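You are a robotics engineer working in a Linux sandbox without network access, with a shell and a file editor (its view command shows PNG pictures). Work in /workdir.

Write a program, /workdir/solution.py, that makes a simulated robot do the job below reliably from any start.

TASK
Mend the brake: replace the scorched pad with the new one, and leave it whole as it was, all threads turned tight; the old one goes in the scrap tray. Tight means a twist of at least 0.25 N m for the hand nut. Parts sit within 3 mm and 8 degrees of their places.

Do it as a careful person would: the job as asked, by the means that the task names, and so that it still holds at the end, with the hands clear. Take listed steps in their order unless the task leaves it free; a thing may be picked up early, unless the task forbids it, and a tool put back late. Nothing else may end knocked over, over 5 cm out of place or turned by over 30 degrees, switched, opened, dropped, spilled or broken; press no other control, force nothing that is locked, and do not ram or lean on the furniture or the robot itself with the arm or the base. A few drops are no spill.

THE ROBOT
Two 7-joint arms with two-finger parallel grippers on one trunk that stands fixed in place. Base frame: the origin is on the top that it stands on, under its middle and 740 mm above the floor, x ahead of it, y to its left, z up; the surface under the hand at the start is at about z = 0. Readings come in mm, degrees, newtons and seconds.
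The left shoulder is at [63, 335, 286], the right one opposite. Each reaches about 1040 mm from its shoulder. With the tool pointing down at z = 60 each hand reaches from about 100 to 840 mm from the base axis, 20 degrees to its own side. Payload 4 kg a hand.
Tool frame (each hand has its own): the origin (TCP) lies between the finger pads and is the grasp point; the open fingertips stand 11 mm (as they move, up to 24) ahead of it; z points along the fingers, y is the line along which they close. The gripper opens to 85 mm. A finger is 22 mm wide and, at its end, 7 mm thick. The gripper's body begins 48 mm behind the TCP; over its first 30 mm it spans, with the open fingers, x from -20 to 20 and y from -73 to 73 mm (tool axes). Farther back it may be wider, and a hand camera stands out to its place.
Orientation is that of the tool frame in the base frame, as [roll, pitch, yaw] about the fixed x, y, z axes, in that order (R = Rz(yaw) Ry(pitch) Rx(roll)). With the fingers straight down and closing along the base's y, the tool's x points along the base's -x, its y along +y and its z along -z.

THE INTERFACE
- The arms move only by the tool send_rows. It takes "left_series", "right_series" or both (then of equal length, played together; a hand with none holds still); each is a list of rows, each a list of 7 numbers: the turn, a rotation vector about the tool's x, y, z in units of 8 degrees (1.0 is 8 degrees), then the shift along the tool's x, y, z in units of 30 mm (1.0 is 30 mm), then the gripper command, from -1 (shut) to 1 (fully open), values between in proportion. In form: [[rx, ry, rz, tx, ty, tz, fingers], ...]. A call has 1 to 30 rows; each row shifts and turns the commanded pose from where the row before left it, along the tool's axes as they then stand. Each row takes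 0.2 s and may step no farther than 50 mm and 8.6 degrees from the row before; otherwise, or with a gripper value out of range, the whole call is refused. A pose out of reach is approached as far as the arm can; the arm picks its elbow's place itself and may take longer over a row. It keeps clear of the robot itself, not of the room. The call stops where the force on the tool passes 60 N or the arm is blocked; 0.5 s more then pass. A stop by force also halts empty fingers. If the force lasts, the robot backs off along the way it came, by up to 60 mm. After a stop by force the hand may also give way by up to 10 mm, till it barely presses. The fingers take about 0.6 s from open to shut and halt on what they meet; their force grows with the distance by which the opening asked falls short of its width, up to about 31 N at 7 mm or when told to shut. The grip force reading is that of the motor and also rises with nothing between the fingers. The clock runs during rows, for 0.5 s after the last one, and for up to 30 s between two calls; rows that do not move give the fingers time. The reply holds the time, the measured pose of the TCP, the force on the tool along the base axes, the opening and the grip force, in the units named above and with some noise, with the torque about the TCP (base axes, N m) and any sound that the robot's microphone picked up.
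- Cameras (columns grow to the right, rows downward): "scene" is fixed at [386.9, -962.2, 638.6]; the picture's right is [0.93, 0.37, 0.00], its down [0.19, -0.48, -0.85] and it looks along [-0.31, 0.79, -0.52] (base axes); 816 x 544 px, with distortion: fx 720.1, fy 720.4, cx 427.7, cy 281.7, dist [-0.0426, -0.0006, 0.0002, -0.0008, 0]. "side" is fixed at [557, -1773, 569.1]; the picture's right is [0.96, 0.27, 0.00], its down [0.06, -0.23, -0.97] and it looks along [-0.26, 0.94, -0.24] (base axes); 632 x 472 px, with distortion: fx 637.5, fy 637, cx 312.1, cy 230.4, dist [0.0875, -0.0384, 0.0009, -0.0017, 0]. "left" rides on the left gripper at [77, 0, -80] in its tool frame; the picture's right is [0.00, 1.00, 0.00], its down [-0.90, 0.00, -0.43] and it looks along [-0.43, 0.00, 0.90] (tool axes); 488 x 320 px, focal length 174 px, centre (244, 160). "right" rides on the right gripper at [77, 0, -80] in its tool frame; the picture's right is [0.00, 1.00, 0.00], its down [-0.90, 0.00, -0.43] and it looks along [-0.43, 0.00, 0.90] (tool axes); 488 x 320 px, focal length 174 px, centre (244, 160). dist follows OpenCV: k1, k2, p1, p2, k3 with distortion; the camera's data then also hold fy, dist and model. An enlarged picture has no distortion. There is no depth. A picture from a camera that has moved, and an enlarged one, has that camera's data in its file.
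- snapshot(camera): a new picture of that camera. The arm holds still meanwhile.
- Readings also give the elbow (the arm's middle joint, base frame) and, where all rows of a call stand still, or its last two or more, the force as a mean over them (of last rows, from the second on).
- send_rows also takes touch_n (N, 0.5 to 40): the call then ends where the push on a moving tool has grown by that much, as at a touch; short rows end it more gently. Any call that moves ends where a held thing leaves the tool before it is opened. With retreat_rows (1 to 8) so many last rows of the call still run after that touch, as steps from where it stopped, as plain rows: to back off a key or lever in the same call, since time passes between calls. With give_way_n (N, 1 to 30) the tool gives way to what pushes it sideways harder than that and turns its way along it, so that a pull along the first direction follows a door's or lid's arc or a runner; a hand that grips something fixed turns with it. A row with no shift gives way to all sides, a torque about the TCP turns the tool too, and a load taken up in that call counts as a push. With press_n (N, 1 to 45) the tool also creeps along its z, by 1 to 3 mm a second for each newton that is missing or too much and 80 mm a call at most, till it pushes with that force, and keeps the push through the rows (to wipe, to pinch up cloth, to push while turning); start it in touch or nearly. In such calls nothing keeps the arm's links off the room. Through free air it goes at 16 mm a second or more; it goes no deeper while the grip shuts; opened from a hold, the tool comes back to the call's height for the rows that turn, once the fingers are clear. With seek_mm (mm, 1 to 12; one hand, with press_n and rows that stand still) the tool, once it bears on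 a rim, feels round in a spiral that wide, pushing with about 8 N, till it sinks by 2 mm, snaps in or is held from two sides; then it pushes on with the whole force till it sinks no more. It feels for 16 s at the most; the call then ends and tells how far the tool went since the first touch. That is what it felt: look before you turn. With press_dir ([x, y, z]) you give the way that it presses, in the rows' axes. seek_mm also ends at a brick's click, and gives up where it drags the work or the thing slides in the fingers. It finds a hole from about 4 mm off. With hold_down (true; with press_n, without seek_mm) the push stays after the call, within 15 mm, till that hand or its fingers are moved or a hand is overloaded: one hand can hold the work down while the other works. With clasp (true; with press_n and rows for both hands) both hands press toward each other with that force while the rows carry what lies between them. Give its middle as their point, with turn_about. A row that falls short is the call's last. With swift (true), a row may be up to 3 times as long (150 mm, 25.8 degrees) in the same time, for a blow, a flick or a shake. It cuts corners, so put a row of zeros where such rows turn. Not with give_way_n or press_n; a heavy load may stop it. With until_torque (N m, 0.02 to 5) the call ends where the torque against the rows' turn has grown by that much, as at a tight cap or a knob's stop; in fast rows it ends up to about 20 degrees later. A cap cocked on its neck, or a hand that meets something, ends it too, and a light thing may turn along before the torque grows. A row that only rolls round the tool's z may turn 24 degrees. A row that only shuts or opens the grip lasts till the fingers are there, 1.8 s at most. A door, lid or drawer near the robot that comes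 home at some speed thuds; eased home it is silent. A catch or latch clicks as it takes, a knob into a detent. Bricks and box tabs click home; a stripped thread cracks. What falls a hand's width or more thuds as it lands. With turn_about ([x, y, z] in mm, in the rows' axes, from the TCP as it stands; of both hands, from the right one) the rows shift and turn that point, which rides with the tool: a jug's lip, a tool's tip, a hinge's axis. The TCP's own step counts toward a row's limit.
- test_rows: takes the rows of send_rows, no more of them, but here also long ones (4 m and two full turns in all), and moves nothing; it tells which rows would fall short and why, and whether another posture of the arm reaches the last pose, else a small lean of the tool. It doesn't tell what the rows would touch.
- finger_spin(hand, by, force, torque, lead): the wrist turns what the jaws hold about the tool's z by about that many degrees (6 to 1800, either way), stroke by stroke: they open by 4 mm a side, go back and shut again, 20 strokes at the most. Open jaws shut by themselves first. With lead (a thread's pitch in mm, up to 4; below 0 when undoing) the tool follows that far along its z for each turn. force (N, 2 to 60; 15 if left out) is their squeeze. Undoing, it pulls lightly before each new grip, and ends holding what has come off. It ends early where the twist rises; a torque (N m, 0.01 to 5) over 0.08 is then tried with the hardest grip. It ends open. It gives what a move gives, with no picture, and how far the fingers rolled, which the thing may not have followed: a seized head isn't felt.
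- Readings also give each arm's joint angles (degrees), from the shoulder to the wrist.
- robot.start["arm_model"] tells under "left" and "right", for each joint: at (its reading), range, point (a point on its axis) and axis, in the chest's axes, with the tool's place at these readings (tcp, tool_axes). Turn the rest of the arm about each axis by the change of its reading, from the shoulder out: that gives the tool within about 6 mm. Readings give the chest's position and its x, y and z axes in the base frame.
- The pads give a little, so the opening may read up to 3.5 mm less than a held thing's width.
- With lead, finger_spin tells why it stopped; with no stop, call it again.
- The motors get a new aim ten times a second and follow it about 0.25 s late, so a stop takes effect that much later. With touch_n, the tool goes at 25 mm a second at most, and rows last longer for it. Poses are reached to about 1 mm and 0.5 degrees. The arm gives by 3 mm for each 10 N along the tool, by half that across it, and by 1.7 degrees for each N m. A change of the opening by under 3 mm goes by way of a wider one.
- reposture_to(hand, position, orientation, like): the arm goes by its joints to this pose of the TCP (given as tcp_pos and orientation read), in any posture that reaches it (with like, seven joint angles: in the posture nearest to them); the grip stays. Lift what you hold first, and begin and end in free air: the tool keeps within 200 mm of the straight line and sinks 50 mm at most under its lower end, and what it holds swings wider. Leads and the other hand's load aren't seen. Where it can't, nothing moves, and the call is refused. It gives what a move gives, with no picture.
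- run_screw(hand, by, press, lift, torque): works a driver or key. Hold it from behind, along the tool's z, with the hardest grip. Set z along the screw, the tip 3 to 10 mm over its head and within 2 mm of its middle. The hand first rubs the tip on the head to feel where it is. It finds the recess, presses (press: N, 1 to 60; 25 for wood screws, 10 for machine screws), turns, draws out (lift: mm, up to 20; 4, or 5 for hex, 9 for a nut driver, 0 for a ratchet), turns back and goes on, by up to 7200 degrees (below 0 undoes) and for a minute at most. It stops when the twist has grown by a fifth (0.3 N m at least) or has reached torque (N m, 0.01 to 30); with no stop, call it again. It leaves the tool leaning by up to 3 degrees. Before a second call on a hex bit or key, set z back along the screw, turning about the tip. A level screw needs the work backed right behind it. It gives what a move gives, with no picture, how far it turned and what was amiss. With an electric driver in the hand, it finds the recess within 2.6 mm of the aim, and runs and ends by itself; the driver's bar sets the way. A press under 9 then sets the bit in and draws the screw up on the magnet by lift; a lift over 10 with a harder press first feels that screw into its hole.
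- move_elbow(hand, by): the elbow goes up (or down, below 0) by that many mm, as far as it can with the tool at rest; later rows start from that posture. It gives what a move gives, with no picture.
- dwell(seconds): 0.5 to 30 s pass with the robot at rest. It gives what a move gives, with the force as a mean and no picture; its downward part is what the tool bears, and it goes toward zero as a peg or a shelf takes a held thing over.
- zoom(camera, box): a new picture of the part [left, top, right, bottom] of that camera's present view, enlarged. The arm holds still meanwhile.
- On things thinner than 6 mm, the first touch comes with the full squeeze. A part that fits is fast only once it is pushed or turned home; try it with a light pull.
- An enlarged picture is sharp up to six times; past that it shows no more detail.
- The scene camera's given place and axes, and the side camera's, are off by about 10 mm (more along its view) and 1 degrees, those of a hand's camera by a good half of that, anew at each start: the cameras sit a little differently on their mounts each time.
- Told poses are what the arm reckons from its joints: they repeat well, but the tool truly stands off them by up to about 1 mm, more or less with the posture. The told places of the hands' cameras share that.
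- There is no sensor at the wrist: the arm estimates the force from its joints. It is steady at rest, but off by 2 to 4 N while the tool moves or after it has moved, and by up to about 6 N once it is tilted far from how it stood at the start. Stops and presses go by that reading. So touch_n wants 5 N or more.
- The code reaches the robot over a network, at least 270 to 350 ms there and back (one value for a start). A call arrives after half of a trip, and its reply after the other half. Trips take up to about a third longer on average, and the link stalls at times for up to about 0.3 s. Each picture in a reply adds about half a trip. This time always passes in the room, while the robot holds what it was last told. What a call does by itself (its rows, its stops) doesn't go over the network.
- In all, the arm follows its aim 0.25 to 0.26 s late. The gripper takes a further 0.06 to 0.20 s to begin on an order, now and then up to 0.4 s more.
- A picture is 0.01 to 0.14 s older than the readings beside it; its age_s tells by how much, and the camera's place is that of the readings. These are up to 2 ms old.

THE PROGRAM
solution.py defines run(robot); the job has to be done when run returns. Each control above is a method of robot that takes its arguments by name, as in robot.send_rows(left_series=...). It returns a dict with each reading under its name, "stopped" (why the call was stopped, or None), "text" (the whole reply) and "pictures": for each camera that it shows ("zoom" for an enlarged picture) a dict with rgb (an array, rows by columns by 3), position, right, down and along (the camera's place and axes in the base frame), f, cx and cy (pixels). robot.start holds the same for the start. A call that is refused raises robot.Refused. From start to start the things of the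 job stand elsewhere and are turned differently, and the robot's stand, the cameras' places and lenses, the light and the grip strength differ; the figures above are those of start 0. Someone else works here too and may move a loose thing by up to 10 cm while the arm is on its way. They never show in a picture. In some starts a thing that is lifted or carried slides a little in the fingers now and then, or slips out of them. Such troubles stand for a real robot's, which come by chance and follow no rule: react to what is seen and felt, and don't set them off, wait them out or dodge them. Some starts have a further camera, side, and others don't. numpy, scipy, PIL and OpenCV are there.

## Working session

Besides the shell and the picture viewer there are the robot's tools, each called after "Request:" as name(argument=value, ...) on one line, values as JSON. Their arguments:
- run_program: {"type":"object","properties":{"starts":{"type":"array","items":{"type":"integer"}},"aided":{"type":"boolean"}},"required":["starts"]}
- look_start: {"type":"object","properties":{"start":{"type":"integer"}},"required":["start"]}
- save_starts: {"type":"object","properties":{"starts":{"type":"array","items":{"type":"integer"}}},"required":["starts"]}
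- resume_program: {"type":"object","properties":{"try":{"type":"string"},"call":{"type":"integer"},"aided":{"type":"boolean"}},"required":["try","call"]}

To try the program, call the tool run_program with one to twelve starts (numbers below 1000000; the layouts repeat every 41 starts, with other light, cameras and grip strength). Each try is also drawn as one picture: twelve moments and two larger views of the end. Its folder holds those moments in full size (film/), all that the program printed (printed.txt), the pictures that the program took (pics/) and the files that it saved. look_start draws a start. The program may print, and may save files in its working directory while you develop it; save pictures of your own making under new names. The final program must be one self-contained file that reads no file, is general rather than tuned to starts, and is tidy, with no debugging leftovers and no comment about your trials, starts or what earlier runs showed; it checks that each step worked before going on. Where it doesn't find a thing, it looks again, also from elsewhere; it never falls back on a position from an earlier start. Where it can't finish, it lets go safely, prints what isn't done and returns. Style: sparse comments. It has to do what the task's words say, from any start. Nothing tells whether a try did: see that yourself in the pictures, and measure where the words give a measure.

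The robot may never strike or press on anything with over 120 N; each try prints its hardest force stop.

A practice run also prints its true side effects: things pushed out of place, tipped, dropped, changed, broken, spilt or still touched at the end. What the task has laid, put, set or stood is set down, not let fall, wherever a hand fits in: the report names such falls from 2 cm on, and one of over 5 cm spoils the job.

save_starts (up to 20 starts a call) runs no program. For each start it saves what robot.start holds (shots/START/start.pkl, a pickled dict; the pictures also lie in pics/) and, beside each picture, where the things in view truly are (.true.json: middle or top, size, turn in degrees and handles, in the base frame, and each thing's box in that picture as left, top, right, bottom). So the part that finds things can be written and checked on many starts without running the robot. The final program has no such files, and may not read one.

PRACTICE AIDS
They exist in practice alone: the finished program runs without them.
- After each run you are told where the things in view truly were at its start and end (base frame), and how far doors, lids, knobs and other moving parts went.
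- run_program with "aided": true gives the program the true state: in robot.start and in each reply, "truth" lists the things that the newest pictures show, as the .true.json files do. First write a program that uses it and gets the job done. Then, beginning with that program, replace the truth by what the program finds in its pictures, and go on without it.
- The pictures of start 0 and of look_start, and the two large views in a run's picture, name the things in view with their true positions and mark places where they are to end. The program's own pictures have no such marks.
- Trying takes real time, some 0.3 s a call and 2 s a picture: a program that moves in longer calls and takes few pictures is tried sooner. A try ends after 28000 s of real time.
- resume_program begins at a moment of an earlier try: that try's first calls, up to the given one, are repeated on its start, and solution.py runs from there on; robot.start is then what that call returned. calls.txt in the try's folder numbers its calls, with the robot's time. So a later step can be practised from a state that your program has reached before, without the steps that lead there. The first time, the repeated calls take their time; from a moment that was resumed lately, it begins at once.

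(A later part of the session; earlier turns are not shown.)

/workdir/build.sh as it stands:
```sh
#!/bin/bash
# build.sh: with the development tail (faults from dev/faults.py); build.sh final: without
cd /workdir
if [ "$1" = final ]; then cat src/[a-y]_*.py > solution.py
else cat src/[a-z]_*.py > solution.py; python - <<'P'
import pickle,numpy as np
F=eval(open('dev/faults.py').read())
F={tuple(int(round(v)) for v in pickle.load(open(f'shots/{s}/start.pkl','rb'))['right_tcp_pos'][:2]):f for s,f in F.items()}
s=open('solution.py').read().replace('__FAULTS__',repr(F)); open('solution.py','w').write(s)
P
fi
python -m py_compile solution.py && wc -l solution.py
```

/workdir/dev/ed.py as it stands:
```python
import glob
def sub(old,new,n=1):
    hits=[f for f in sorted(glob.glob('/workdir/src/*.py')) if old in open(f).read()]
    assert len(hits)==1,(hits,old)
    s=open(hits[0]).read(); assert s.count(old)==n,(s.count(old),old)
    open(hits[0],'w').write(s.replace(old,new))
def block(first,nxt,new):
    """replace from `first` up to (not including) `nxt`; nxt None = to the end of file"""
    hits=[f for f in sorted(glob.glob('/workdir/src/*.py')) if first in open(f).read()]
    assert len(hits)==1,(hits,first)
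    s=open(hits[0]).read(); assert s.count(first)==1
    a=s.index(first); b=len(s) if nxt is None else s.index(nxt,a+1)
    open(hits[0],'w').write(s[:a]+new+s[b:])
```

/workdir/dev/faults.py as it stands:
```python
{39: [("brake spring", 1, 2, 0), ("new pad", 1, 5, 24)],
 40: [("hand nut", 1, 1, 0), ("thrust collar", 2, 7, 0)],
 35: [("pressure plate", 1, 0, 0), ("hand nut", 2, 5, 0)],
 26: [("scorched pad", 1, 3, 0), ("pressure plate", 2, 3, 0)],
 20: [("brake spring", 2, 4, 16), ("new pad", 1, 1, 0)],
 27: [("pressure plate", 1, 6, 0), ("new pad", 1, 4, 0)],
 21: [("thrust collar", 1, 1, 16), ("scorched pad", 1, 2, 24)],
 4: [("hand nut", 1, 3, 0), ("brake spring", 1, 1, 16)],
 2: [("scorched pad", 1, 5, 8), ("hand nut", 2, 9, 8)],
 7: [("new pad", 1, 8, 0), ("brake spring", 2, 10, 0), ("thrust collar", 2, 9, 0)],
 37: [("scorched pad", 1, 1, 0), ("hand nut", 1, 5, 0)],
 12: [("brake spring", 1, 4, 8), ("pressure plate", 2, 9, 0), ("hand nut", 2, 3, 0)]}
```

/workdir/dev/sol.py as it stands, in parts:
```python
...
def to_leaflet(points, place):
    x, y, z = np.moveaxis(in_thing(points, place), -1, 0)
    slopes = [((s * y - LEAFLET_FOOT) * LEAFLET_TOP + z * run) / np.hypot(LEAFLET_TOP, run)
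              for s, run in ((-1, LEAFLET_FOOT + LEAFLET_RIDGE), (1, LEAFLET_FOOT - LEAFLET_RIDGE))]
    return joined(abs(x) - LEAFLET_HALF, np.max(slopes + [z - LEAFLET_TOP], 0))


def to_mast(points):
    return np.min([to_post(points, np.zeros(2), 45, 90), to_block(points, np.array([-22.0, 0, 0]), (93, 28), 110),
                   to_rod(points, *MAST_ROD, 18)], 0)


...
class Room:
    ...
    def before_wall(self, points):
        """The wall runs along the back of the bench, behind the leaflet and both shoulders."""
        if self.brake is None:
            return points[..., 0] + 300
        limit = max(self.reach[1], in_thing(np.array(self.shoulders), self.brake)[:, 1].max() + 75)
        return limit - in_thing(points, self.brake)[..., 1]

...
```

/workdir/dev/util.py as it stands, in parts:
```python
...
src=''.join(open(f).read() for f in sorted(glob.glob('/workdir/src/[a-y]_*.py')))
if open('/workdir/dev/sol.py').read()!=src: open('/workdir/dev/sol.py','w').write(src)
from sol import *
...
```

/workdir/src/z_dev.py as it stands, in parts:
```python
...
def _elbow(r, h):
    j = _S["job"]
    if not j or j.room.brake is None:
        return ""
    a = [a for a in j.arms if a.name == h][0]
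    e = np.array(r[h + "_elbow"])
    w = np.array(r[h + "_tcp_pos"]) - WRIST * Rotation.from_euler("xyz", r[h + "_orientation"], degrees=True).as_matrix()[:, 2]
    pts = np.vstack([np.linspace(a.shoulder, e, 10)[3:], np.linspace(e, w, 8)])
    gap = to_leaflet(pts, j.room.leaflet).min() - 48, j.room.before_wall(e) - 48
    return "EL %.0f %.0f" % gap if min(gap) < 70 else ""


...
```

View /workdir/runs/025_start135/film.png

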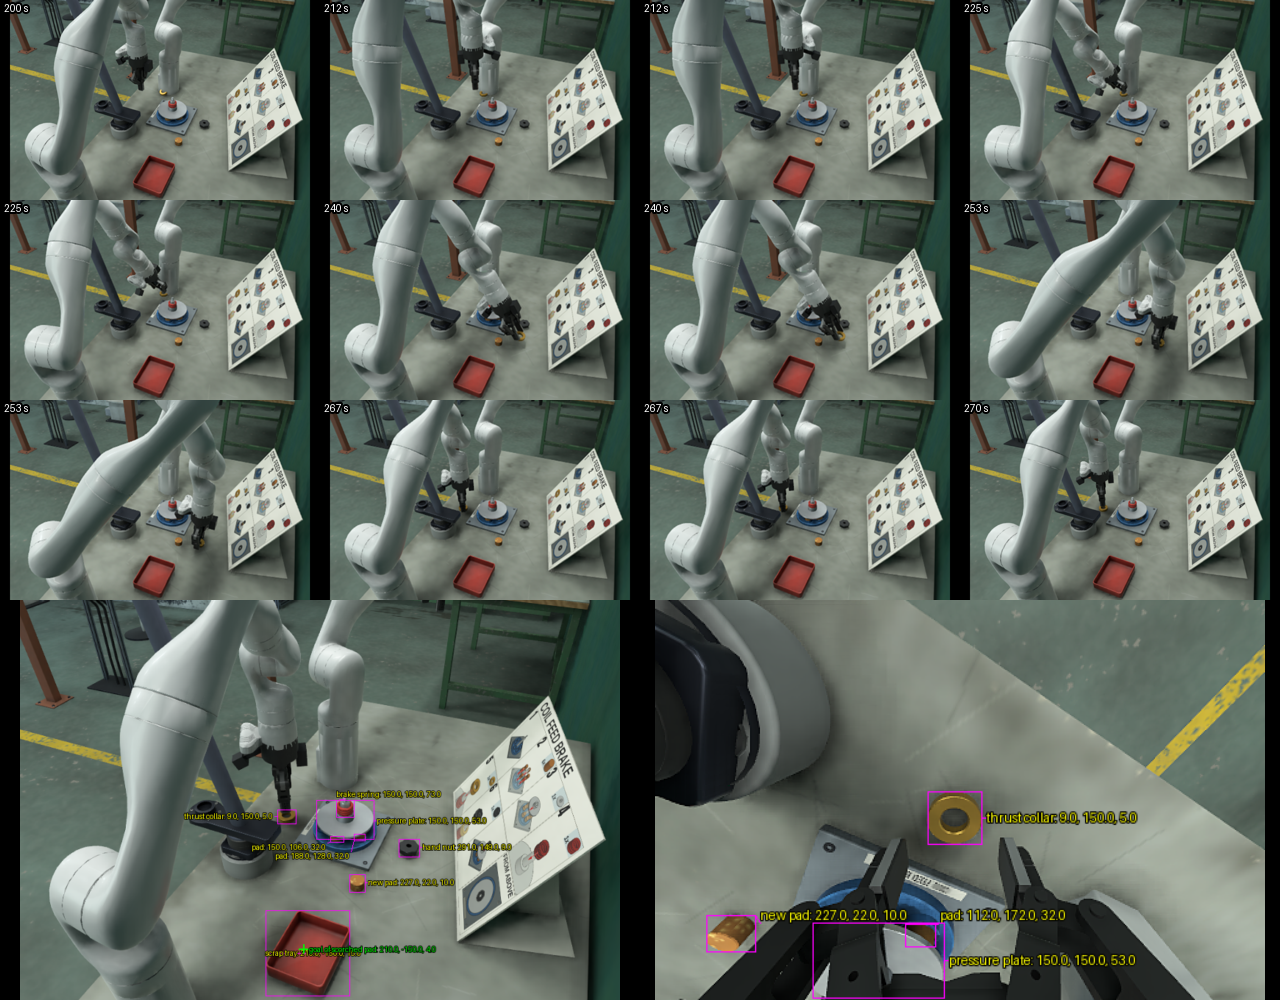

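```bash
cd /workdir && python - <<'P'
import sys; sys.path.insert(0,'/workdir/dev')
from ed import *
sub('''    gap = to_leaflet(pts, j.room.leaflet).min() - 48, j.room.before_wall(e) - 48
    return "EL %.0f %.0f" % gap if min(gap) < 70 else ""''','''    gap = to_leaflet(pts, j.room.leaflet).min() - 48, j.room.before_wall(e) - 48, to_mast(pts).min() - 48
    return "EL %.0f %.0f %.0f" % gap if min(gap) < 60 else ""''')
P
./build.sh
```

```text
2073 solution.py
```

Request:
run_program(starts=[39,40,35,26,20,27,21,4,2,7,37,12], aided=true)

```text
start 39: the program ran to its end; ended at 407 s after 192 calls; force stops 0; side effects: none; picture: runs/026_start39/film.png
truly, at the start (base frame, mm): new pad middle [155.0, -29.0, 10.0], turned -119.0 degrees; pad middle [50.0, -106.0, 32.0], turned 90.0 degrees; pad middle [50.0, -194.0, 32.0], turned 90.0 degrees; pad middle [88.0, -172.0, 32.0], turned 90.0 degrees; pressure plate middle [50.0, -150.0, 52.0], turned 90.0 degrees; brake spring middle [50.0, -150.0, 73.0], turned 90.0 degrees; thrust collar middle [50.0, -150.0, 88.0], turned 90.0 degrees; hand nut middle [50.0, -150.0, 102.0], turned 90.0 degrees; scorched pad middle [88.0, -128.0, 32.0], turned 90.0 degrees; scrap tray top [155.0, 98.0, 4.0], turned -39.0 degrees
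truly, at the end (base frame, mm): new pad middle [88.0, -128.0, 32.0], turned -145.0 degrees; pad middle [50.0, -106.0, 32.0], turned 90.0 degrees; pad middle [12.0, -128.0, 32.0], turned 90.0 degrees; pad middle [12.0, -172.0, 32.0], turned 90.0 degrees; pad middle [50.0, -194.0, 32.0], turned 90.0 degrees; pad middle [88.0, -172.0, 32.0], turned 90.0 degrees; pressure plate middle [-160.0, -296.0, 11.0], turned 78.0 degrees; brake spring middle [200.0, -302.0, 10.0], turned 106.0 degrees; thrust collar middle [190.0, -230.0, 5.0], turned 107.0 degrees; hand nut middle [189.0, -140.0, 9.0], turned -163.0 degrees; scorched pad middle [141.0, 93.0, 14.0], turned 116.0 degrees; scrap tray top [155.0, 98.0, 4.0], turned -39.0 degrees; leaflet middle [-182.0, -12.0, 133.0], turned 91.0 degrees
[105] Setback: the brake spring slipped out of the fingers.
[171] Setback: the pressure plate is not where it should be.
[188] Setback: there is no way to set the pressure plate down.
[188] Setback: there is no way to set the pressure plate down.
[188] Setback: there is no way to set the pressure plate down.
[188] Setback: there is no way to set the pressure plate down.
[188] Setback: there is no way to set the pressure plate down.
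[188] Setback: there is no way to set the pressure plate down.
[188] Setback: there is no way to set the pressure plate down.
[188] Not done: put in the pressure plate; put in the brake spring; put in the thrust collar; screw the hand nut tight; check the scrap tray; move the hand clear

start 40: the program ran to its end; ended at 862 s after 438 calls; force stops 0; side effects: none; picture: runs/026_start40/film.png
truly, at the start (base frame, mm): new pad middle [339.0, -259.0, 10.0], turned 133.0 degrees; pad middle [172.0, -243.0, 32.0], turned -45.0 degrees; pad middle [184.0, -201.0, 32.0], turned -45.0 degrees; pad middle [110.0, -181.0, 32.0], turned -45.0 degrees; pad middle [99.0, -224.0, 32.0], turned -45.0 degrees; pressure plate middle [141.0, -212.0, 52.0], turned -45.0 degrees; brake spring middle [141.0, -212.0, 73.0], turned -45.0 degrees; thrust collar middle [141.0, -212.0, 88.0], turned -45.0 degrees; hand nut middle [141.0, -212.0, 102.0], turned -45.0 degrees; scorched pad middle [130.0, -255.0, 32.0], turned -45.0 degrees; scrap tray top [264.0, -490.0, 4.0], turned 47.0 degrees; scrap tray middle [264.0, -490.0, 15.0], turned 47.0 degrees; leaflet middle [240.0, 41.0, 133.0], turned -45.0 degrees
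truly, at the end (base frame, mm): new pad middle [130.0, -254.0, 32.0], turned 151.0 degrees; pad middle [172.0, -243.0, 32.0], turned -45.0 degrees; pad middle [184.0, -201.0, 32.0], turned -45.0 degrees; pad middle [153.0, -170.0, 32.0], turned -45.0 degrees; pad middle [110.0, -181.0, 32.0], turned -45.0 degrees; pad middle [99.0, -223.0, 32.0], turned -45.0 degrees; pressure plate middle [142.0, -212.0, 53.0], turned -45.0 degrees; brake spring middle [142.0, -213.0, 73.0], turned -15.0 degrees; thrust collar middle [141.0, -212.0, 88.0], turned -92.0 degrees; hand nut middle [292.0, -263.0, 9.0], turned -82.0 degrees; scorched pad middle [274.0, -501.0, 14.0], turned -26.0 degrees; scrap tray top [264.0, -490.0, 4.0], turned 47.0 degrees; scrap tray middle [264.0, -490.0, 15.0], turned 47.0 degrees; leaflet middle [240.0, 41.0, 133.0], turned -45.0 degrees
[87] Setback: the hand nut slipped out of the fingers.
[179] Setback: the pressure plate is not where it should be.
[199] Setback: the pressure plate slipped out of the fingers.
[214] Setback: the pressure plate is not to be found.
[237] Setback: the pressure plate is not to be found.
[284] Setback: the brake spring slipped out of the fingers.
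[318] Setback: the thrust collar slipped out of the fingers.
[355] Setback: the nut has not caught the thread.
[360] Setback: the hand nut slipped out of the fingers.
[383] Setback: the nut has not caught the thread.
[388] Setback: the hand nut does not come to rest there.
[407] Setback: the nut has not caught the thread.
[412] Setback: the hand nut does not come to rest there.
[418] Setback: the hand nut is not where it should be.
[434] Setback: there is no way to set the hand nut down.
[434] Not done: screw the hand nut tight; check the scrap tray; move the hand clear

start 35: the program ran to its end; ended at 637 s after 288 calls; force stops 0; side effects: none; picture: runs/026_start35/film.png
truly, at the start (base frame, mm): new pad middle [61.0, 243.0, 10.0], turned -63.0 degrees; pad middle [181.0, 252.0, 32.0], turned -135.0 degrees; pad middle [224.0, 240.0, 32.0], turned -135.0 degrees; pad middle [243.0, 314.0, 32.0], turned -135.0 degrees; pad middle [201.0, 325.0, 32.0], turned -135.0 degrees; pressure plate middle [212.0, 283.0, 52.0], turned -135.0 degrees; brake spring middle [212.0, 283.0, 73.0], turned -135.0 degrees; thrust collar middle [212.0, 283.0, 88.0], turned -135.0 degrees; hand nut middle [212.0, 283.0, 102.0], turned -135.0 degrees; scorched pad middle [170.0, 294.0, 32.0], turned -135.0 degrees; scrap tray top [78.0, 122.0, 4.0], turned -147.0 degrees; leaflet middle [458.0, 211.0, 133.0], turned -122.0 degrees; scrap tray middle [78.0, 122.0, 15.0], turned -147.0 degrees
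truly, at the end (base frame, mm): new pad middle [169.0, 294.0, 32.0], turned -27.0 degrees; pad middle [181.0, 252.0, 32.0], turned -135.0 degrees; pad middle [243.0, 314.0, 32.0], turned -135.0 degrees; pad middle [201.0, 326.0, 32.0], turned -135.0 degrees; pressure plate middle [212.0, 283.0, 52.0], turned -145.0 degrees; brake spring middle [213.0, 283.0, 73.0], turned -135.0 degrees; thrust collar middle [212.0, 283.0, 88.0], turned -136.0 degrees; hand nut middle [212.0, 283.0, 102.0], turned -120.0 degrees; scorched pad middle [80.0, 120.0, 14.0], turned -154.0 degrees; scrap tray top [78.0, 122.0, 4.0], turned -147.0 degrees; scrap tray middle [78.0, 122.0, 15.0], turned -147.0 degrees; leaflet middle [458.0, 211.0, 133.0], turned -122.0 degrees
[115] Setback: the pressure plate slipped out of the fingers.
[229] Setback: the hand nut slipped out of the fingers.
[288] The brake is mended.

start 26: the program ran to its end; ended at 657 s after 307 calls; force stops 0; side effects: none; picture: runs/026_start26/film.png
truly, at the start (base frame, mm): new pad middle [185.0, 152.0, 10.0], turned -165.0 degrees; pad middle [50.0, -106.0, 32.0], turned 90.0 degrees; pad middle [88.0, -172.0, 32.0], turned 90.0 degrees; pressure plate middle [50.0, -150.0, 52.0], turned 90.0 degrees; brake spring middle [50.0, -150.0, 73.0], turned 90.0 degrees; thrust collar middle [50.0, -150.0, 88.0], turned 90.0 degrees; hand nut middle [50.0, -150.0, 102.0], turned 90.0 degrees; scorched pad middle [88.0, -128.0, 32.0], turned 90.0 degrees; scrap tray top [194.0, -12.0, 4.0], turned -149.0 degrees
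truly, at the end (base frame, mm): new pad middle [88.0, -128.0, 32.0], turned 155.0 degrees; pad middle [50.0, -106.0, 32.0], turned 90.0 degrees; pressure plate middle [50.0, -150.0, 52.0], turned -15.0 degrees; brake spring middle [50.0, -150.0, 73.0], turned 84.0 degrees; thrust collar middle [50.0, -150.0, 88.0], turned 108.0 degrees; hand nut middle [50.0, -150.0, 102.0], turned 138.0 degrees; scorched pad middle [204.0, -23.0, 18.0], turned 151.0 degrees; scrap tray top [195.0, -12.0, 4.0], turned -148.0 degrees; scrap tray middle [195.0, -12.0, 15.0], turned -148.0 degrees; leaflet middle [-225.0, -263.0, 133.0], turned 71.0 degrees
[133] Setback: the scorched pad slipped out of the fingers.
[156] Setback: the scorched pad is not where it should be.
[208] Setback: the pressure plate slipped out of the fingers.
[307] The brake is mended.

start 20: the program ran to its end; ended at 824 s after 307 calls; force stops 0; side effects: none; picture: runs/026_start20/film.png
truly, at the start (base frame, mm): new pad middle [173.0, -124.0, 10.0], turned -169.0 degrees; pad middle [50.0, -106.0, 32.0], turned 90.0 degrees; pressure plate middle [50.0, -150.0, 52.0], turned 90.0 degrees; brake spring middle [50.0, -150.0, 73.0], turned 90.0 degrees; thrust collar middle [50.0, -150.0, 88.0], turned 90.0 degrees; hand nut middle [50.0, -150.0, 102.0], turned 90.0 degrees; scorched pad middle [88.0, -128.0, 32.0], turned 90.0 degrees; scrap tray top [156.0, 20.0, 4.0], turned -133.0 degrees; scrap tray middle [156.0, 20.0, 15.0], turned -133.0 degrees
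truly, at the end (base frame, mm): new pad middle [88.0, -128.0, 32.0], turned -168.0 degrees; pad middle [50.0, -106.0, 32.0], turned 90.0 degrees; pressure plate middle [50.0, -150.0, 52.0], turned 102.0 degrees; brake spring middle [50.0, -150.0, 73.0], turned -65.0 degrees; thrust collar middle [50.0, -150.0, 88.0], turned 104.0 degrees; hand nut middle [50.0, -150.0, 102.0], turned 137.0 degrees; scorched pad middle [158.0, 16.0, 14.0], turned 49.0 degrees; scrap tray top [156.0, 20.0, 4.0], turned -133.0 degrees; scrap tray middle [156.0, 20.0, 15.0], turned -133.0 degrees; leaflet middle [-207.0, -150.0, 133.0], turned 87.0 degrees
[134] Setback: the new pad is not where it should be.
[155] Setback: the new pad slipped out of the fingers.
[206] Setback: the brake spring slipped out of the fingers.
[291] Setback: the left arm finds no way there.
[293] Setback: the left arm finds no way there.
[295] Setback: the left arm finds no way there.
[297] Setback: the left arm finds no way there.
[299] Setback: the left arm finds no way there.
[301] Setback: the left arm finds no way there.
[303] Setback: the left arm finds no way there.
[305] Setback: the left arm finds no way there.
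[305] Not done: check the scrap tray; move the hand clear

start 27: the program ran to its end; ended at 612 s after 283 calls; force stops 0; side effects: none; picture: runs/026_start27/film.png
truly, at the start (base frame, mm): new pad middle [215.0, -124.0, 10.0], turned -84.0 degrees; pad middle [117.0, -134.0, 32.0], turned -45.0 degrees; pad middle [75.0, -146.0, 32.0], turned -45.0 degrees; pad middle [64.0, -188.0, 32.0], turned -45.0 degrees; pressure plate middle [106.0, -177.0, 52.0], turned -45.0 degrees; brake spring middle [106.0, -177.0, 73.0], turned -45.0 degrees; thrust collar middle [106.0, -177.0, 88.0], turned -45.0 degrees; hand nut middle [106.0, -177.0, 102.0], turned -45.0 degrees; scrap tray top [254.0, -420.0, 4.0], turned -26.0 degrees; leaflet middle [385.0, -16.0, 133.0], turned -62.0 degrees; scrap tray middle [254.0, -420.0, 15.0], turned -26.0 degrees
truly, at the end (base frame, mm): new pad middle [95.0, -219.0, 32.0], turned 94.0 degrees; pad middle [137.0, -208.0, 32.0], turned -45.0 degrees; pad middle [117.0, -134.0, 32.0], turned -45.0 degrees; pad middle [75.0, -146.0, 32.0], turned -45.0 degrees; pad middle [63.0, -188.0, 32.0], turned -45.0 degrees; pressure plate middle [106.0, -177.0, 52.0], turned -47.0 degrees; brake spring middle [106.0, -177.0, 73.0], turned -45.0 degrees; thrust collar middle [106.0, -177.0, 88.0], turned -45.0 degrees; hand nut middle [106.0, -177.0, 102.0], turned 0.0 degrees; scorched pad middle [251.0, -421.0, 14.0], turned -41.0 degrees; scrap tray top [254.0, -420.0, 4.0], turned -26.0 degrees; scrap tray middle [254.0, -420.0, 15.0], turned -26.0 degrees; leaflet middle [385.0, -16.0, 133.0], turned -62.0 degrees
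[116] Setback: the pressure plate slipped out of the fingers.
[154] Setback: the new pad slipped out of the fingers.
[283] The brake is mended.

start 21: the program ran to its end; ended at 738 s after 351 calls; force stops 0; side effects: none; picture: runs/026_start21/film.png
truly, at the start (base frame, mm): new pad middle [174.0, -279.0, 10.0], turned 152.0 degrees; pad middle [102.0, -173.0, 32.0], turned -45.0 degrees; pad middle [40.0, -110.0, 32.0], turned -45.0 degrees; pad middle [28.0, -153.0, 32.0], turned -45.0 degrees; pressure plate middle [71.0, -141.0, 52.0], turned -45.0 degrees; brake spring middle [71.0, -141.0, 73.0], turned -45.0 degrees; thrust collar middle [71.0, -141.0, 88.0], turned -45.0 degrees; hand nut middle [71.0, -141.0, 102.0], turned -45.0 degrees; scorched pad middle [59.0, -184.0, 32.0], turned -45.0 degrees; scrap tray top [325.0, -311.0, 4.0], turned -45.0 degrees; scrap tray middle [325.0, -311.0, 15.0], turned -45.0 degrees; leaflet middle [242.0, 40.0, 133.0], turned -44.0 degrees
truly, at the end (base frame, mm): new pad middle [59.0, -184.0, 32.0], turned -123.0 degrees; pad middle [102.0, -173.0, 32.0], turned -45.0 degrees; pad middle [40.0, -110.0, 32.0], turned -45.0 degrees; pad middle [28.0, -152.0, 32.0], turned -46.0 degrees; pressure plate middle [70.0, -142.0, 52.0], turned 123.0 degrees; brake spring middle [71.0, -142.0, 73.0], turned -45.0 degrees; thrust collar middle [71.0, -142.0, 88.0], turned 0.0 degrees; hand nut middle [71.0, -141.0, 102.0], turned 0.0 degrees; scorched pad middle [309.0, -328.0, 18.0], turned 64.0 degrees; scrap tray top [325.0, -312.0, 4.0], turned -45.0 degrees; scrap tray middle [325.0, -312.0, 15.0], turned -45.0 degrees; leaflet middle [242.0, 40.0, 133.0], turned -44.0 degrees
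[96] Setback: the thrust collar slipped out of the fingers.
[156] Setback: the scorched pad slipped out of the fingers.
[173] Setback: the fingers did not get hold of the scorched pad.
[209] Setback: the fingers did not get hold of the scorched pad.
[233] Setback: the scorched pad is not where it should be.
[351] The brake is mended.

start 4: the program ran to its end; ended at 686 s after 311 calls; force stops 0; side effects: none; picture: runs/026_start4/film.png
truly, at the start (base frame, mm): new pad middle [368.0, -346.0, 10.0], turned 86.0 degrees; pad middle [243.0, -314.0, 32.0], turned -45.0 degrees; pad middle [255.0, -271.0, 32.0], turned -45.0 degrees; pressure plate middle [212.0, -283.0, 52.0], turned -45.0 degrees; brake spring middle [212.0, -283.0, 73.0], turned -45.0 degrees; thrust collar middle [212.0, -283.0, 88.0], turned -45.0 degrees; hand nut middle [212.0, -283.0, 102.0], turned -45.0 degrees; scorched pad middle [201.0, -325.0, 32.0], turned -45.0 degrees; scrap tray top [467.0, -453.0, 4.0], turned -45.0 degrees; leaflet middle [381.0, -88.0, 133.0], turned -29.0 degrees; scrap tray middle [467.0, -453.0, 15.0], turned -45.0 degrees
truly, at the end (base frame, mm): new pad middle [200.0, -326.0, 32.0], turned 134.0 degrees; pad middle [243.0, -314.0, 32.0], turned -45.0 degrees; pad middle [255.0, -271.0, 32.0], turned -45.0 degrees; pressure plate middle [212.0, -283.0, 52.0], turned 28.0 degrees; brake spring middle [212.0, -283.0, 73.0], turned 88.0 degrees; thrust collar middle [212.0, -283.0, 88.0], turned -45.0 degrees; hand nut middle [212.0, -283.0, 102.0], turned -28.0 degrees; scorched pad middle [467.0, -446.0, 14.0], turned 12.0 degrees; scrap tray top [467.0, -453.0, 4.0], turned -45.0 degrees; leaflet middle [381.0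, -88.0, 133.0], turned -29.0 degrees; scrap tray middle [467.0, -453.0, 15.0], turned -45.0 degrees
[84] Setback: the hand nut slipped out of the fingers.
[116] Setback: the brake spring slipped out of the fingers.
[170] Setback: the new pad is not where it should be.
[311] The brake is mended.

start 2: the program ran to its end; ended at 572 s after 273 calls; force stops 0; side effects: none; picture: runs/026_start2/film.png
truly, at the start (base frame, mm): new pad middle [183.0, -79.0, 10.0], turned -158.0 degrees; pad middle [150.0, 6.0, 32.0], turned -90.0 degrees; pad middle [188.0, 28.0, 32.0], turned -90.0 degrees; pressure plate middle [150.0, 50.0, 52.0], turned -90.0 degrees; brake spring middle [150.0, 50.0, 73.0], turned -90.0 degrees; thrust collar middle [150.0, 50.0, 88.0], turned -90.0 degrees; hand nut middle [150.0, 50.0, 102.0], turned -90.0 degrees; scorched pad middle [112.0, 28.0, 32.0], turned -90.0 degrees; scrap tray top [210.0, -250.0, 4.0], turned -90.0 degrees; leaflet middle [476.0, -12.0, 133.0], turned -102.0 degrees; scrap tray middle [210.0, -250.0, 15.0], turned -90.0 degrees
truly, at the end (base frame, mm): new pad middle [111.0, 28.0, 32.0], turned 21.0 degrees; pad middle [150.0, 6.0, 32.0], turned -90.0 degrees; pad middle [188.0, 28.0, 32.0], turned -90.0 degrees; pressure plate middle [150.0, 50.0, 52.0], turned 30.0 degrees; brake spring middle [149.0, 50.0, 73.0], turned -98.0 degrees; thrust collar middle [150.0, 50.0, 88.0], turned -88.0 degrees; hand nut middle [150.0, 50.0, 102.0], turned -34.0 degrees; scorched pad middle [214.0, -249.0, 14.0], turned -38.0 degrees; scrap tray top [210.0, -250.0, 4.0], turned -90.0 degrees; scrap tray middle [210.0, -250.0, 15.0], turned -90.0 degrees; leaflet middle [476.0, -12.0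, 133.0], turned -102.0 degrees
[132] Setback: the scorched pad slipped out of the fingers.
[159] Setback: the new pad is not where it should be.
[273] The brake is mended.

start 7: the program ran to its end; ended at 577 s after 259 calls; force stops 0; side effects: none; picture: runs/026_start7/film.png
truly, at the start (base frame, mm): new pad middle [363.0, 327.0, 10.0], turned 89.0 degrees; pad middle [255.0, 271.0, 32.0], turned -135.0 degrees; pad middle [243.0, 314.0, 32.0], turned -135.0 degrees; pad middle [201.0, 325.0, 32.0], turned -135.0 degrees; pressure plate middle [212.0, 283.0, 52.0], turned -135.0 degrees; brake spring middle [212.0, 283.0, 73.0], turned -135.0 degrees; thrust collar middle [212.0, 283.0, 88.0], turned -135.0 degrees; hand nut middle [212.0, 283.0, 102.0], turned -135.0 degrees; scrap tray top [131.0, 120.0, 4.0], turned 85.0 degrees; leaflet middle [466.0, 93.0, 133.0], turned -148.0 degrees
truly, at the end (base frame, mm): new pad middle [170.0, 294.0, 32.0], turned 63.0 degrees; pad middle [255.0, 271.0, 32.0], turned -135.0 degrees; pad middle [243.0, 314.0, 32.0], turned -135.0 degrees; pad middle [201.0, 325.0, 32.0], turned -135.0 degrees; pressure plate middle [212.0, 283.0, 52.0], turned -75.0 degrees; brake spring middle [212.0, 283.0, 73.0], turned -141.0 degrees; thrust collar middle [212.0, 283.0, 88.0], turned -138.0 degrees; hand nut middle [212.0, 283.0, 102.0], turned -70.0 degrees; scorched pad middle [133.0, 123.0, 14.0], turned -124.0 degrees; scrap tray top [131.0, 120.0, 4.0], turned 85.0 degrees; scrap tray middle [131.0, 120.0, 15.0], turned 85.0 degrees; leaflet middle [466.0, 93.0, 133.0], turned -148.0 degrees
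[146] Setback: the new pad slipped out of the fingers.
[259] The brake is mended.

start 37: the program ran to its end; ended at 729 s after 324 calls; force stops 0; side effects: none; picture: runs/026_start37/film.png
truly, at the start (base frame, mm): new pad middle [197.0, -452.0, 10.0], turned -92.0 degrees; pad middle [243.0, -314.0, 32.0], turned -45.0 degrees; pad middle [223.0, -240.0, 32.0], turned -45.0 degrees; pad middle [181.0, -252.0, 32.0], turned -45.0 degrees; pad middle [170.0, -294.0, 32.0], turned -45.0 degrees; pressure plate middle [212.0, -283.0, 52.0], turned -45.0 degrees; brake spring middle [212.0, -283.0, 73.0], turned -45.0 degrees; thrust collar middle [212.0, -283.0, 88.0], turned -45.0 degrees; hand nut middle [212.0, -283.0, 102.0], turned -45.0 degrees; scorched pad middle [201.0, -325.0, 32.0], turned -45.0 degrees; scrap tray top [372.0, -393.0, 4.0], turned 129.0 degrees; leaflet middle [406.0, -69.0, 133.0], turned -56.0 degrees; scrap tray middle [372.0, -393.0, 15.0], turned 129.0 degrees
truly, at the end (base frame, mm): new pad middle [200.0, -326.0, 32.0], turned 132.0 degrees; pad middle [243.0, -314.0, 32.0], turned -45.0 degrees; pad middle [255.0, -272.0, 32.0], turned -45.0 degrees; pad middle [224.0, -240.0, 32.0], turned -45.0 degrees; pad middle [181.0, -252.0, 32.0], turned -45.0 degrees; pad middle [170.0, -294.0, 32.0], turned -45.0 degrees; pressure plate middle [212.0, -283.0, 52.0], turned -33.0 degrees; brake spring middle [213.0, -283.0, 73.0], turned -45.0 degrees; thrust collar middle [212.0, -283.0, 88.0], turned -60.0 degrees; hand nut middle [212.0, -283.0, 102.0], turned 137.0 degrees; scorched pad middle [371.0, -391.0, 14.0], turned 0.0 degrees; scrap tray top [372.0, -393.0, 4.0], turned 129.0 degrees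; scrap tray middle [372.0, -393.0, 15.0], turned 129.0 degrees; leaflet middle [406.0, -69.0, 133.0], turned -56.0 degrees
[82] Setback: the hand nut slipped out of the fingers.
[137] Setback: the scorched pad slipped out of the fingers.
[174] Setback: the new pad is not where it should be.
[265] Setback: the hand nut slipped out of the fingers.
[324] The brake is mended.

start 12: the program ran to its end; ended at 645 s after 344 calls; force stops 0; side effects: none; picture: runs/026_start12/film.png
truly, at the start (base frame, mm): new pad middle [227.0, 22.0, 10.0], turned -146.0 degrees; pad middle [150.0, 106.0, 32.0], turned -90.0 degrees; pad middle [188.0, 128.0, 32.0], turned -90.0 degrees; pad middle [150.0, 194.0, 32.0], turned -90.0 degrees; pad middle [112.0, 172.0, 32.0], turned -90.0 degrees; pressure plate middle [150.0, 150.0, 52.0], turned -90.0 degrees; brake spring middle [150.0, 150.0, 73.0], turned -90.0 degrees; thrust collar middle [150.0, 150.0, 88.0], turned -90.0 degrees; hand nut middle [150.0, 150.0, 102.0], turned -90.0 degrees; scorched pad middle [112.0, 128.0, 32.0], turned -90.0 degrees; scrap tray top [210.0, -150.0, 4.0], turned -90.0 degrees; leaflet middle [476.0, 195.0, 133.0], turned -77.0 degrees; scrap tray middle [210.0, -150.0, 15.0], turned -90.0 degrees
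truly, at the end (base frame, mm): new pad middle [111.0, 128.0, 32.0], turned -126.0 degrees; pad middle [150.0, 106.0, 32.0], turned -90.0 degrees; pad middle [188.0, 128.0, 32.0], turned -90.0 degrees; pad middle [150.0, 194.0, 32.0], turned -90.0 degrees; pad middle [112.0, 172.0, 32.0], turned -90.0 degrees; pressure plate middle [150.0, 150.0, 53.0], turned -3.0 degrees; brake spring middle [149.0, 150.0, 73.0], turned -96.0 degrees; thrust collar middle [150.0, 150.0, 88.0], turned -92.0 degrees; hand nut middle [151.0, 150.0, 102.0], turned -64.0 degrees; scorched pad middle [210.0, -148.0, 14.0], turned -125.0 degrees; scrap tray top [210.0, -150.0, 4.0], turned -90.0 degrees; leaflet middle [476.0, 195.0, 133.0], turned -77.0 degrees; scrap tray middle [210.0, -150.0, 15.0], turned -90.0 degrees
[110] Setback: the brake spring slipped out of the fingers.
[172] Setback: the pressure plate slipped out of the fingers.
[246] Setback: the hand nut slipped out of the fingers.
[268] Setback: the nut has not caught the thread.
[273] Setback: the hand nut does not come to rest there.
[292] Setback: the nut has not caught the thread.
[297] Setback: the hand nut does not come to rest there.
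[316] Setback: the nut has not caught the thread.
[321] Setback: the hand nut does not come to rest there.
[340] Setback: the nut has not caught the thread.
[340] Not done: screw the hand nut tight; check the scrap tray; move the hand clear
```

```bash
cd /workdir && dev/L 026_start12 243 275 230; echo; grep "hand nut" runs/026_start40/log.txt | grep "tumbled\|shifted" | cut -c1-220
```

```text
[245 470] send r 1 [290.1, 148.6, 144.4] [-179.8 0.2 150. ] F [-1.5, 0.5, 0.7] w 0.00 
[245 470] DROP hand nut [290. 148.6 127.7]
[246 471] send r 1 [290.3, 148.6, 144.2] [-179.8 0.2 150. ] F [-1.7, -0.2, 0.1] w 57.60 
[246 471] PRINT Setback: the hand nut slipped out of the fingers.
[248 474] send r 6 [249.9, 147.7, 300.4] [179.7 0.3 150. ] F [-1.8, -1.6, -1.0] w 57.60 
[249 474] vote 1 [array([294., 222.]), array([ 210., -168.])]
[251 477] send r 5 [293.7, 142.6, 190.0] [179.8 -0.2 150.1] F [-2.4, -0.7, 1.0] w 57.60 
[254 480] send r 8 [373.4, 182.1, 189.1] [-179.8 -0.2 90. ] F [-1.8, -1.4, -0.9] w 57.60 
[255 480] tumbled hand nut 5503 -> 9 [299.1 224.8 6.2] tilt 0/0 [298.9 224.6 5.3] tilt 0/0 met 0.65 1.00 0.72 1.00 0.51 0.89 0.46 0.78 true ([301.0, 224.0, 9.0], 180, -8.0)
[257 487] send r 8 [299.5, 225.7, 64.1] [-179.7 -0.2 60.3] F [-1.1, 0.0, 1.8] w 57.60 
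[258 487] shifted hand nut [299.1 224.8 9. ] 12.00 -> [298.9 223.1 9. ] tilt 0/0 met 0.48 0.94 true ([301.0, 224.0, 9.0], 180, -8.0)
[259 488] send r 1 [299.0, 222.5, 62.9] [-179.7 -0.2 60.3] F [-1.7, -0.4, -0.4] w 57.60 
[260 491] send r 10 {'touch_n': 8.0} [298.8, 223.3, 25.5] [-179.7 -0.2 60.3] F [-2.1, -0.9, 1.6] w 57.60 
[260 491] felt 25.17 0.33 None None
[261 493] send r 1 [298.9, 223.3, 25.7] [-179.7 -0.2 60.3] F [-2.6, -0.6, 1.3] w 42.00 
[261 493] HOLD right hand nut [-0.2 0. 16.7] -0.00 42.00
[262 496] send r 8 {'touch_n': 22} [298.6, 223.6, 64.1] [-179.8 -0.2 60.3] F [-1.9, -1.3, -0.3] w 42.00 
[264 500] send r 16 [148.8, 149.2, 144.9] [179.8 0. 154.6] F [-1.8, -0.9, 0.0] w 42.00 
[265 502] send r 6 {'touch_n': 9} [149.2, 149.3, 122.1] [179.7 0.1 154.4] F [0.0, -1.5, 0.1] w 42.00 
[265 502] felt 121.70 0.40 hand nut [149.4 149.3 105.4]
[266 505] send r 10 [148.1, 149.1, 118.6] [-179.9 -0.2 4.5] F [-3.1, -1.6, 3.0] w 42.00 EL 355 607 34 
[267 507] send r 4 [148.2, 148.9, 124.7] [-179.9 -0.2 4.9] F [-0.5, 0.2, -0.4] w 42.00 EL 358 607 36 
[267 507] HOLD right hand nut [-0. 0. 7.6] 0.00 42.00
[268 508] send r 1 [148.2, 148.8, 135.9] [-179.9 -0.2 4.9] F [-1.5, -1.8, -0.1] w 42.00 EL 363 607 40 
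[268 508] PRINT Setback: the nut has not caught the thread.
[269 511] move r 0 {'by': 300} [148.4, 149.3, 135.7] [-179.9 -0.2 4.9] F [-1.2, -1.1, -0.9] w 42.00 ['right hand out of reach, approached as far as the arm can: row 1']
[271 513] send r 7 [288.9, 149.9, 54.6] [-179.8 0.1 0.3] F [-2.3, -0.5, 0.4] w 42.00 
[272 516] send r 13 {'touch_n': 7} [288.8, 150.5, 25.7] [-179.9 0.2 0.3] F [-2.3, -0.9, -0.5] w 42.00 ["stopped in row 10 (right hand): touch
[272 516] felt 6.60 19.10 hand nut [288.7 150.5 18.1]
[273 517] send r 2 [288.2, 149.9, 54.6] [-179.8 0.2 0.3] F [-2.0, -1.2, -0.9] w 42.00 
[273 517] PRINT Setback: the hand nut does not come to rest there.
[275 522] send r 14 [168.9, 9.8, 54.5] [-179.9 0. 60.2] F [-1.7, -1.6, 0.1] w 42.00 

[38 58] shifted hand nut [ 142.  -208.7  102. ] 10 -> [ 139.7 -211.4  102. ] tilt 0/0 met 0.60 1.00 true ([141.0, -212.0, 102.0], 0, -45.0)
[42 67] shifted hand nut [ 142.  -208.7  102. ] 10 -> [ 142.5 -211.5  102. ] tilt 0/0 met 0.62 1.00 true ([141.0, -212.0, 102.0], 0, -45.0)
[96 207] tumbled hand nut 8236 -> 10 [ 191.2 -194.9   52.4] tilt 0/0 [ 191.  -194.9   56.9] tilt 179/-166 met 0.61 0.99 0.59 1.00 0.65 0.97 0.55 1.00 true ([191.0, -196.0, 56.0], 180, -180.0)
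[100 216] shifted hand nut [ 191.2 -194.9   52.4] 12.00 -> None met 0.41 0.63 true ([191.0, -196.0, 56.0], 180, -180.0)
[111 236] shifted hand nut [ 242.1 -321.3    9. ] 20 -> [ 240.9 -320.7    9. ] tilt 0/0 met 0.46 0.95 true ([242.0, -322.0, 9.0], 180, -180.0)
[344 670] shifted hand nut [ 240.9 -320.7    9. ] 12.00 -> [ 241.3 -321.1    9. ] tilt 0/0 met 0.52 0.88 true ([242.0, -322.0, 9.0], 180, -180.0)
[370 719] tumbled hand nut 5434 -> 8 [ 226.5 -314.6    5.9] tilt 0/0 [ 226.3 -314.6    5.8] tilt 0/0 met 0.64 1.00 0.68 1.00 0.65 1.00 0.64 1.00 true ([230.0, -315.0, 9.0], 180, -76.0)
[373 725] shifted hand nut [ 226.5 -314.6    9. ] 12.00 -> [ 225.7 -314.6    9. ] tilt 0/0 met 0.52 0.87 true ([230.0, -315.0, 9.0], 180, -76.0)
[394 767] shifted hand nut [  30.8 -122.8    9. ] 20 -> [  30.4 -122.     9. ] tilt 0/0 met 0.51 0.94 true ([31.0, -123.0, 9.0], 180, -92.0)
[397 770] shifted hand nut [  30.4 -122.     9. ] 12.00 -> [  30.6 -122.2    9. ] tilt 0/0 met 0.52 0.86 true ([31.0, -123.0, 9.0], 180, -92.0)
[418 813] shifted hand nut [ 291.7 -262.1    9. ] 20 -> None met 0.38 1.00 true ([292.0, -263.0, 9.0], 180, -82.0)
[427 826] tumbled hand nut 5118 -> 9 [ 290.2 -262.3    9.9] tilt 175/59 [ 290.5 -262.6   10. ] tilt 174/23 met 0.61 1.00 0.61 0.96 0.57 1.00 0.62 0.99 true ([292.0, -263.0, 9.0], 180, -82.0)
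[430 832] shifted hand nut [ 290.2 -262.3   10.6] 12.00 -> [ 291.6 -261.7   10.6] tilt 175/59 met 0.49 0.96 true ([292.0, -263.0, 9.0], 180, -82.0)
```

```bash
cd /workdir && dev/L 026_start20 280 293 230; echo; dev/L 026_start39 165 192 220
```

```text
[280 565] send l 9 {'until_torque': 0.4} [49.2, -150.8, 118.9] [-179.7 0. -166.4] F [-4.3, 3.7, -0.7] w 41.80 
[281 569] send l 10 [49.4, -151.3, 118.4] [179.9 0. -15.9] F [-1.7, 1.3, -3.2] w 57.60 EL 264 217 23 
[282 572] send l 9 {'until_torque': 0.4} [49.4, -151.0, 118.1] [-179.6 0. -166.6] F [-2.4, 2.8, -1.6] w 41.00 
[283 576] send l 10 [49.4, -150.8, 118.2] [-179.9 0. -15.8] F [0.4, -1.6, -0.8] w 57.20 EL 263 216 22 
[284 579] send l 9 {'until_torque': 0.4} [49.7, -151.0, 118.1] [-179.9 0.2 -119.7] F [-0.8, -1.5, -1.0] w 40.70 ['stopped in row 8 (left hand): the torque grew by the amount asked; 
[285 581] send l 4 [49.3, -150.6, 117.1] [180. -0.2 -90.3] F [-2.1, -0.1, -1.8] w 56.90 
[286 620] fing l 0 {'by': 540, 'force': 40, 'torque': 0.6, 'lead': 1.5} [49.5, -150.6, 118.5] [179.7 0.4 90.6] F [-0.2, -0.9, -2.3] w 61.60 ['fingers rolled: 540.0', 'strokes: 4']
[287 633] fing l 0 {'by': 540, 'force': 40, 'torque': 0.6, 'lead': 1.5} [49.6, -150.8, 118.4] [179.9 0.2 83.1] F [-0.2, -0.2, -3.2] w 61.20 ['fingers rolled: 1.0', 'strokes: 2', 'stopped: the twist at the wrist rose to the torque 
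[288 634] send l 4 [50.1, -150.2, 163.0] [179.9 0.2 83.1] F [2.7, 0.6, -3.4] w 61.20 
[289 634] shifted hand nut [ 49.5 -150.9 102. ] 12.00 -> [ 49.7 -150.7 102. ] tilt 0/0 met 0.67 1.00 true ([50.0, -150.0, 102.0], 0, 137.0)
[289 634] STEP check_tray
[290 637] move l 0 {'by': 300} [49.2, -150.6, 163.3] [179.8 0.3 83. ] F [-1.2, -0.5, -3.4] w 61.20 ['left hand out of reach, approached as far as the arm can: row 1']
[291 650] move l 0 {'by': 300} [49.2, -150.5, 163.0] [179.9 0.2 83. ] F [-0.8, 0.1, -2.4] w 61.20 ['left hand out of reach, approached as far as the arm can: row 1']
[291 650] PRINT Setback: the left arm finds no way there.
[292 662] move l 0 {'by': 300} [49.2, -150.5, 163.0] [179.9 0.2 83. ] F [-0.4, 0.5, -2.8] w 61.20 ['left hand out of reach, approached as far as the arm can: row 1']
[293 674] move l 0 {'by': 300} [49.2, -150.5, 163.0] [179.9 0.2 83. ] F [-0.8, 0.1, -2.8] w 61.20 ['left hand out of reach, approached as far as the arm can: row 1']
[293 674] PRINT Setback: the left arm finds no way there.

[165 331] send l 3 [88.9, -127.9, 94.9] [-179.9 -0.1 -146.2] F [0.1, 0.4, 1.6] w 39.60 
[167 333] send l 4 [88.3, -87.7, 165.5] [-179.9 -0.3 -149.9] F [0.4, -0.3, 1.0] w 39.60 
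[168 333] shifted new pad [ 88.2 -127.9 32. ] 12.00 -> [ 86.1 -127.9 32. ] tilt 0/0 met 0.77 1.00 true ([88.0, -128.0, 32.0], 0, -145.0)
[168 333] STEP put_in pressure plate
[170 337] MOVED pressure plate [-80.0, -331.0, 11.0] [-91.0, -326.0, 11.0] last seen 169
[170 337] send l 12 [-80.9, -331.5, 68.5] [ 179.8 0.1 -165.2] F [-0.6, -1.0, 1.8] w 53.50 EL 153 274 51 
[171 337] MOVED pressure plate [-91.0, -326.0, 11.0] [-134.0, -308.0, 11.0] last seen 170
[171 337] shifted pressure plate [ -80.7 -331. 10.5] 12.00 -> None met 0.09 0.07 true ([-134.0, -308.0, 11.0], 0, 76.0)
[171 337] PRINT Setback: the pressure plate is not where it should be.
[172 337] MOVED pressure plate [-134.0, -308.0, 11.0] [-159.0, -296.0, 11.0] last seen 171
[173 342] send l 15 [-80.3, -250.5, 300.4] [ 179.8 -0.2 -179.8] F [0.6, -0.6, 2.5] w 53.50 
[174 342] vote 1 [array([-162., -294.])]
[176 346] send l 11 [-81.4, -293.5, 190.0] [ 179.9 0. -120. ] F [0.0, -0.9, 0.6] w 53.50 EL 196 267 57 
[179 350] send l 8 [-82.4, -214.2, 190.7] [-179.8 -0.2 -180. ] F [0.6, -0.6, 1.7] w 53.50 
[180 350] tumbled pressure plate 8588 -> 10 [-162.5 -295. 8.1] tilt 0/0 [-162.5 -295. 8.1] tilt 0/0 met 0.63 1.00 0.73 1.00 0.63 1.00 0.73 1.00 true ([-159.0, -296.0, 11.0], 0, 77.0)
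[181 356] move l 0 {'by': 300} [-82.2, -214.5, 189.4] [-179.9 -0.2 -179.8] F [0.9, -0.2, 2.0] w 53.50 EL 186 295 58 ['left hand out of reach, approached as far as the arm can: row 1']
[183 359] send l 9 [-156.5, -298.4, 69.2] [179.7 -18.1 150.2] F [0.8, 0.4, 1.5] w 53.50 EL 159 294 60 
[184 359] shifted pressure plate [-162.5 -295. 10.5] 12.00 -> [-159.5 -295.9 10.5] tilt 0/0 met 0.68 1.00 true ([-159.0, -296.0, 11.0], 0, 77.0)
[185 361] send l 1 [-154.0, -299.0, 68.7] [179.7 -18.1 150.2] F [0.2, 0.1, 1.0] w 53.50 
[186 363] send l 10 {'touch_n': 8.0} [-154.1, -299.7, 31.0] [179.7 -18.1 150.2] F [0.4, -1.0, 1.2] w 53.50 EL 147 296 57 
[186 363] felt 31.40 -0.40 None None
[187 365] send l 1 [-153.4, -299.9, 31.9] [-179.7 -18.2 150. ] F [2.2, -0.4, 3.2] w 36.00 EL 149 299 60 
[187 365] HOLD left pressure plate [ 0.2 0. 22.6] 18.00 36.00
[188 368] send l 8 {'touch_n': 22} [-153.5, -299.7, 69.0] [180. -18.1 150.1] F [-0.5, -0.3, -3.7] w 36.00 
[188 368] PRINT Setback: there is no way to set the pressure plate down.
[188 368] PRINT Setback: there is no way to set the pressure plate down.
[188 368] PRINT Setback: there is no way to set the pressure plate down.
[188 368] PRINT Setback: there is no way to set the pressure plate down.
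[188 368] PRINT Setback: there is no way to set the pressure plate down.
[188 368] PRINT Setback: there is no way to set the pressure plate down.
[188 368] PRINT Setback: there is no way to set the pressure plate down.
[188 368] PRINT Not done: put in the pressure plate; put in the brake spring; put in the thrust collar; screw the hand nut tight; check the scrap tray; move the hand clear
[189 401] send l 18 {'touch_n': 8.0} [-153.7, -300.5, 31.7] [-179.8 -18.1 150.1] F [0.0, 0.6, -1.4] w 36.00 EL 149 298 59 ["stopped in row 12 (left hand): touch
[189 401] felt 0.00 31.70 pressure plate [-160. -297. 10.3]
[190 402] send l 1 [-154.1, -299.7, 32.1] [-179.8 -18.1 150. ] F [0.2, 0.5, 1.7] w 52.80 EL 148 298 59 
[191 404] send l 1 [-154.1, -299.6, 31.9] [-179.8 -18.1 150. ] F [0.5, 0.3, 1.7] w 56.80 EL 148 298 59 
[192 407] send l 11 [-153.3, -299.3, 190.0] [-179.8 -18.1 150. ] F [0.4, -1.1, 1.2] w 56.80 EL 205 279 56 
```

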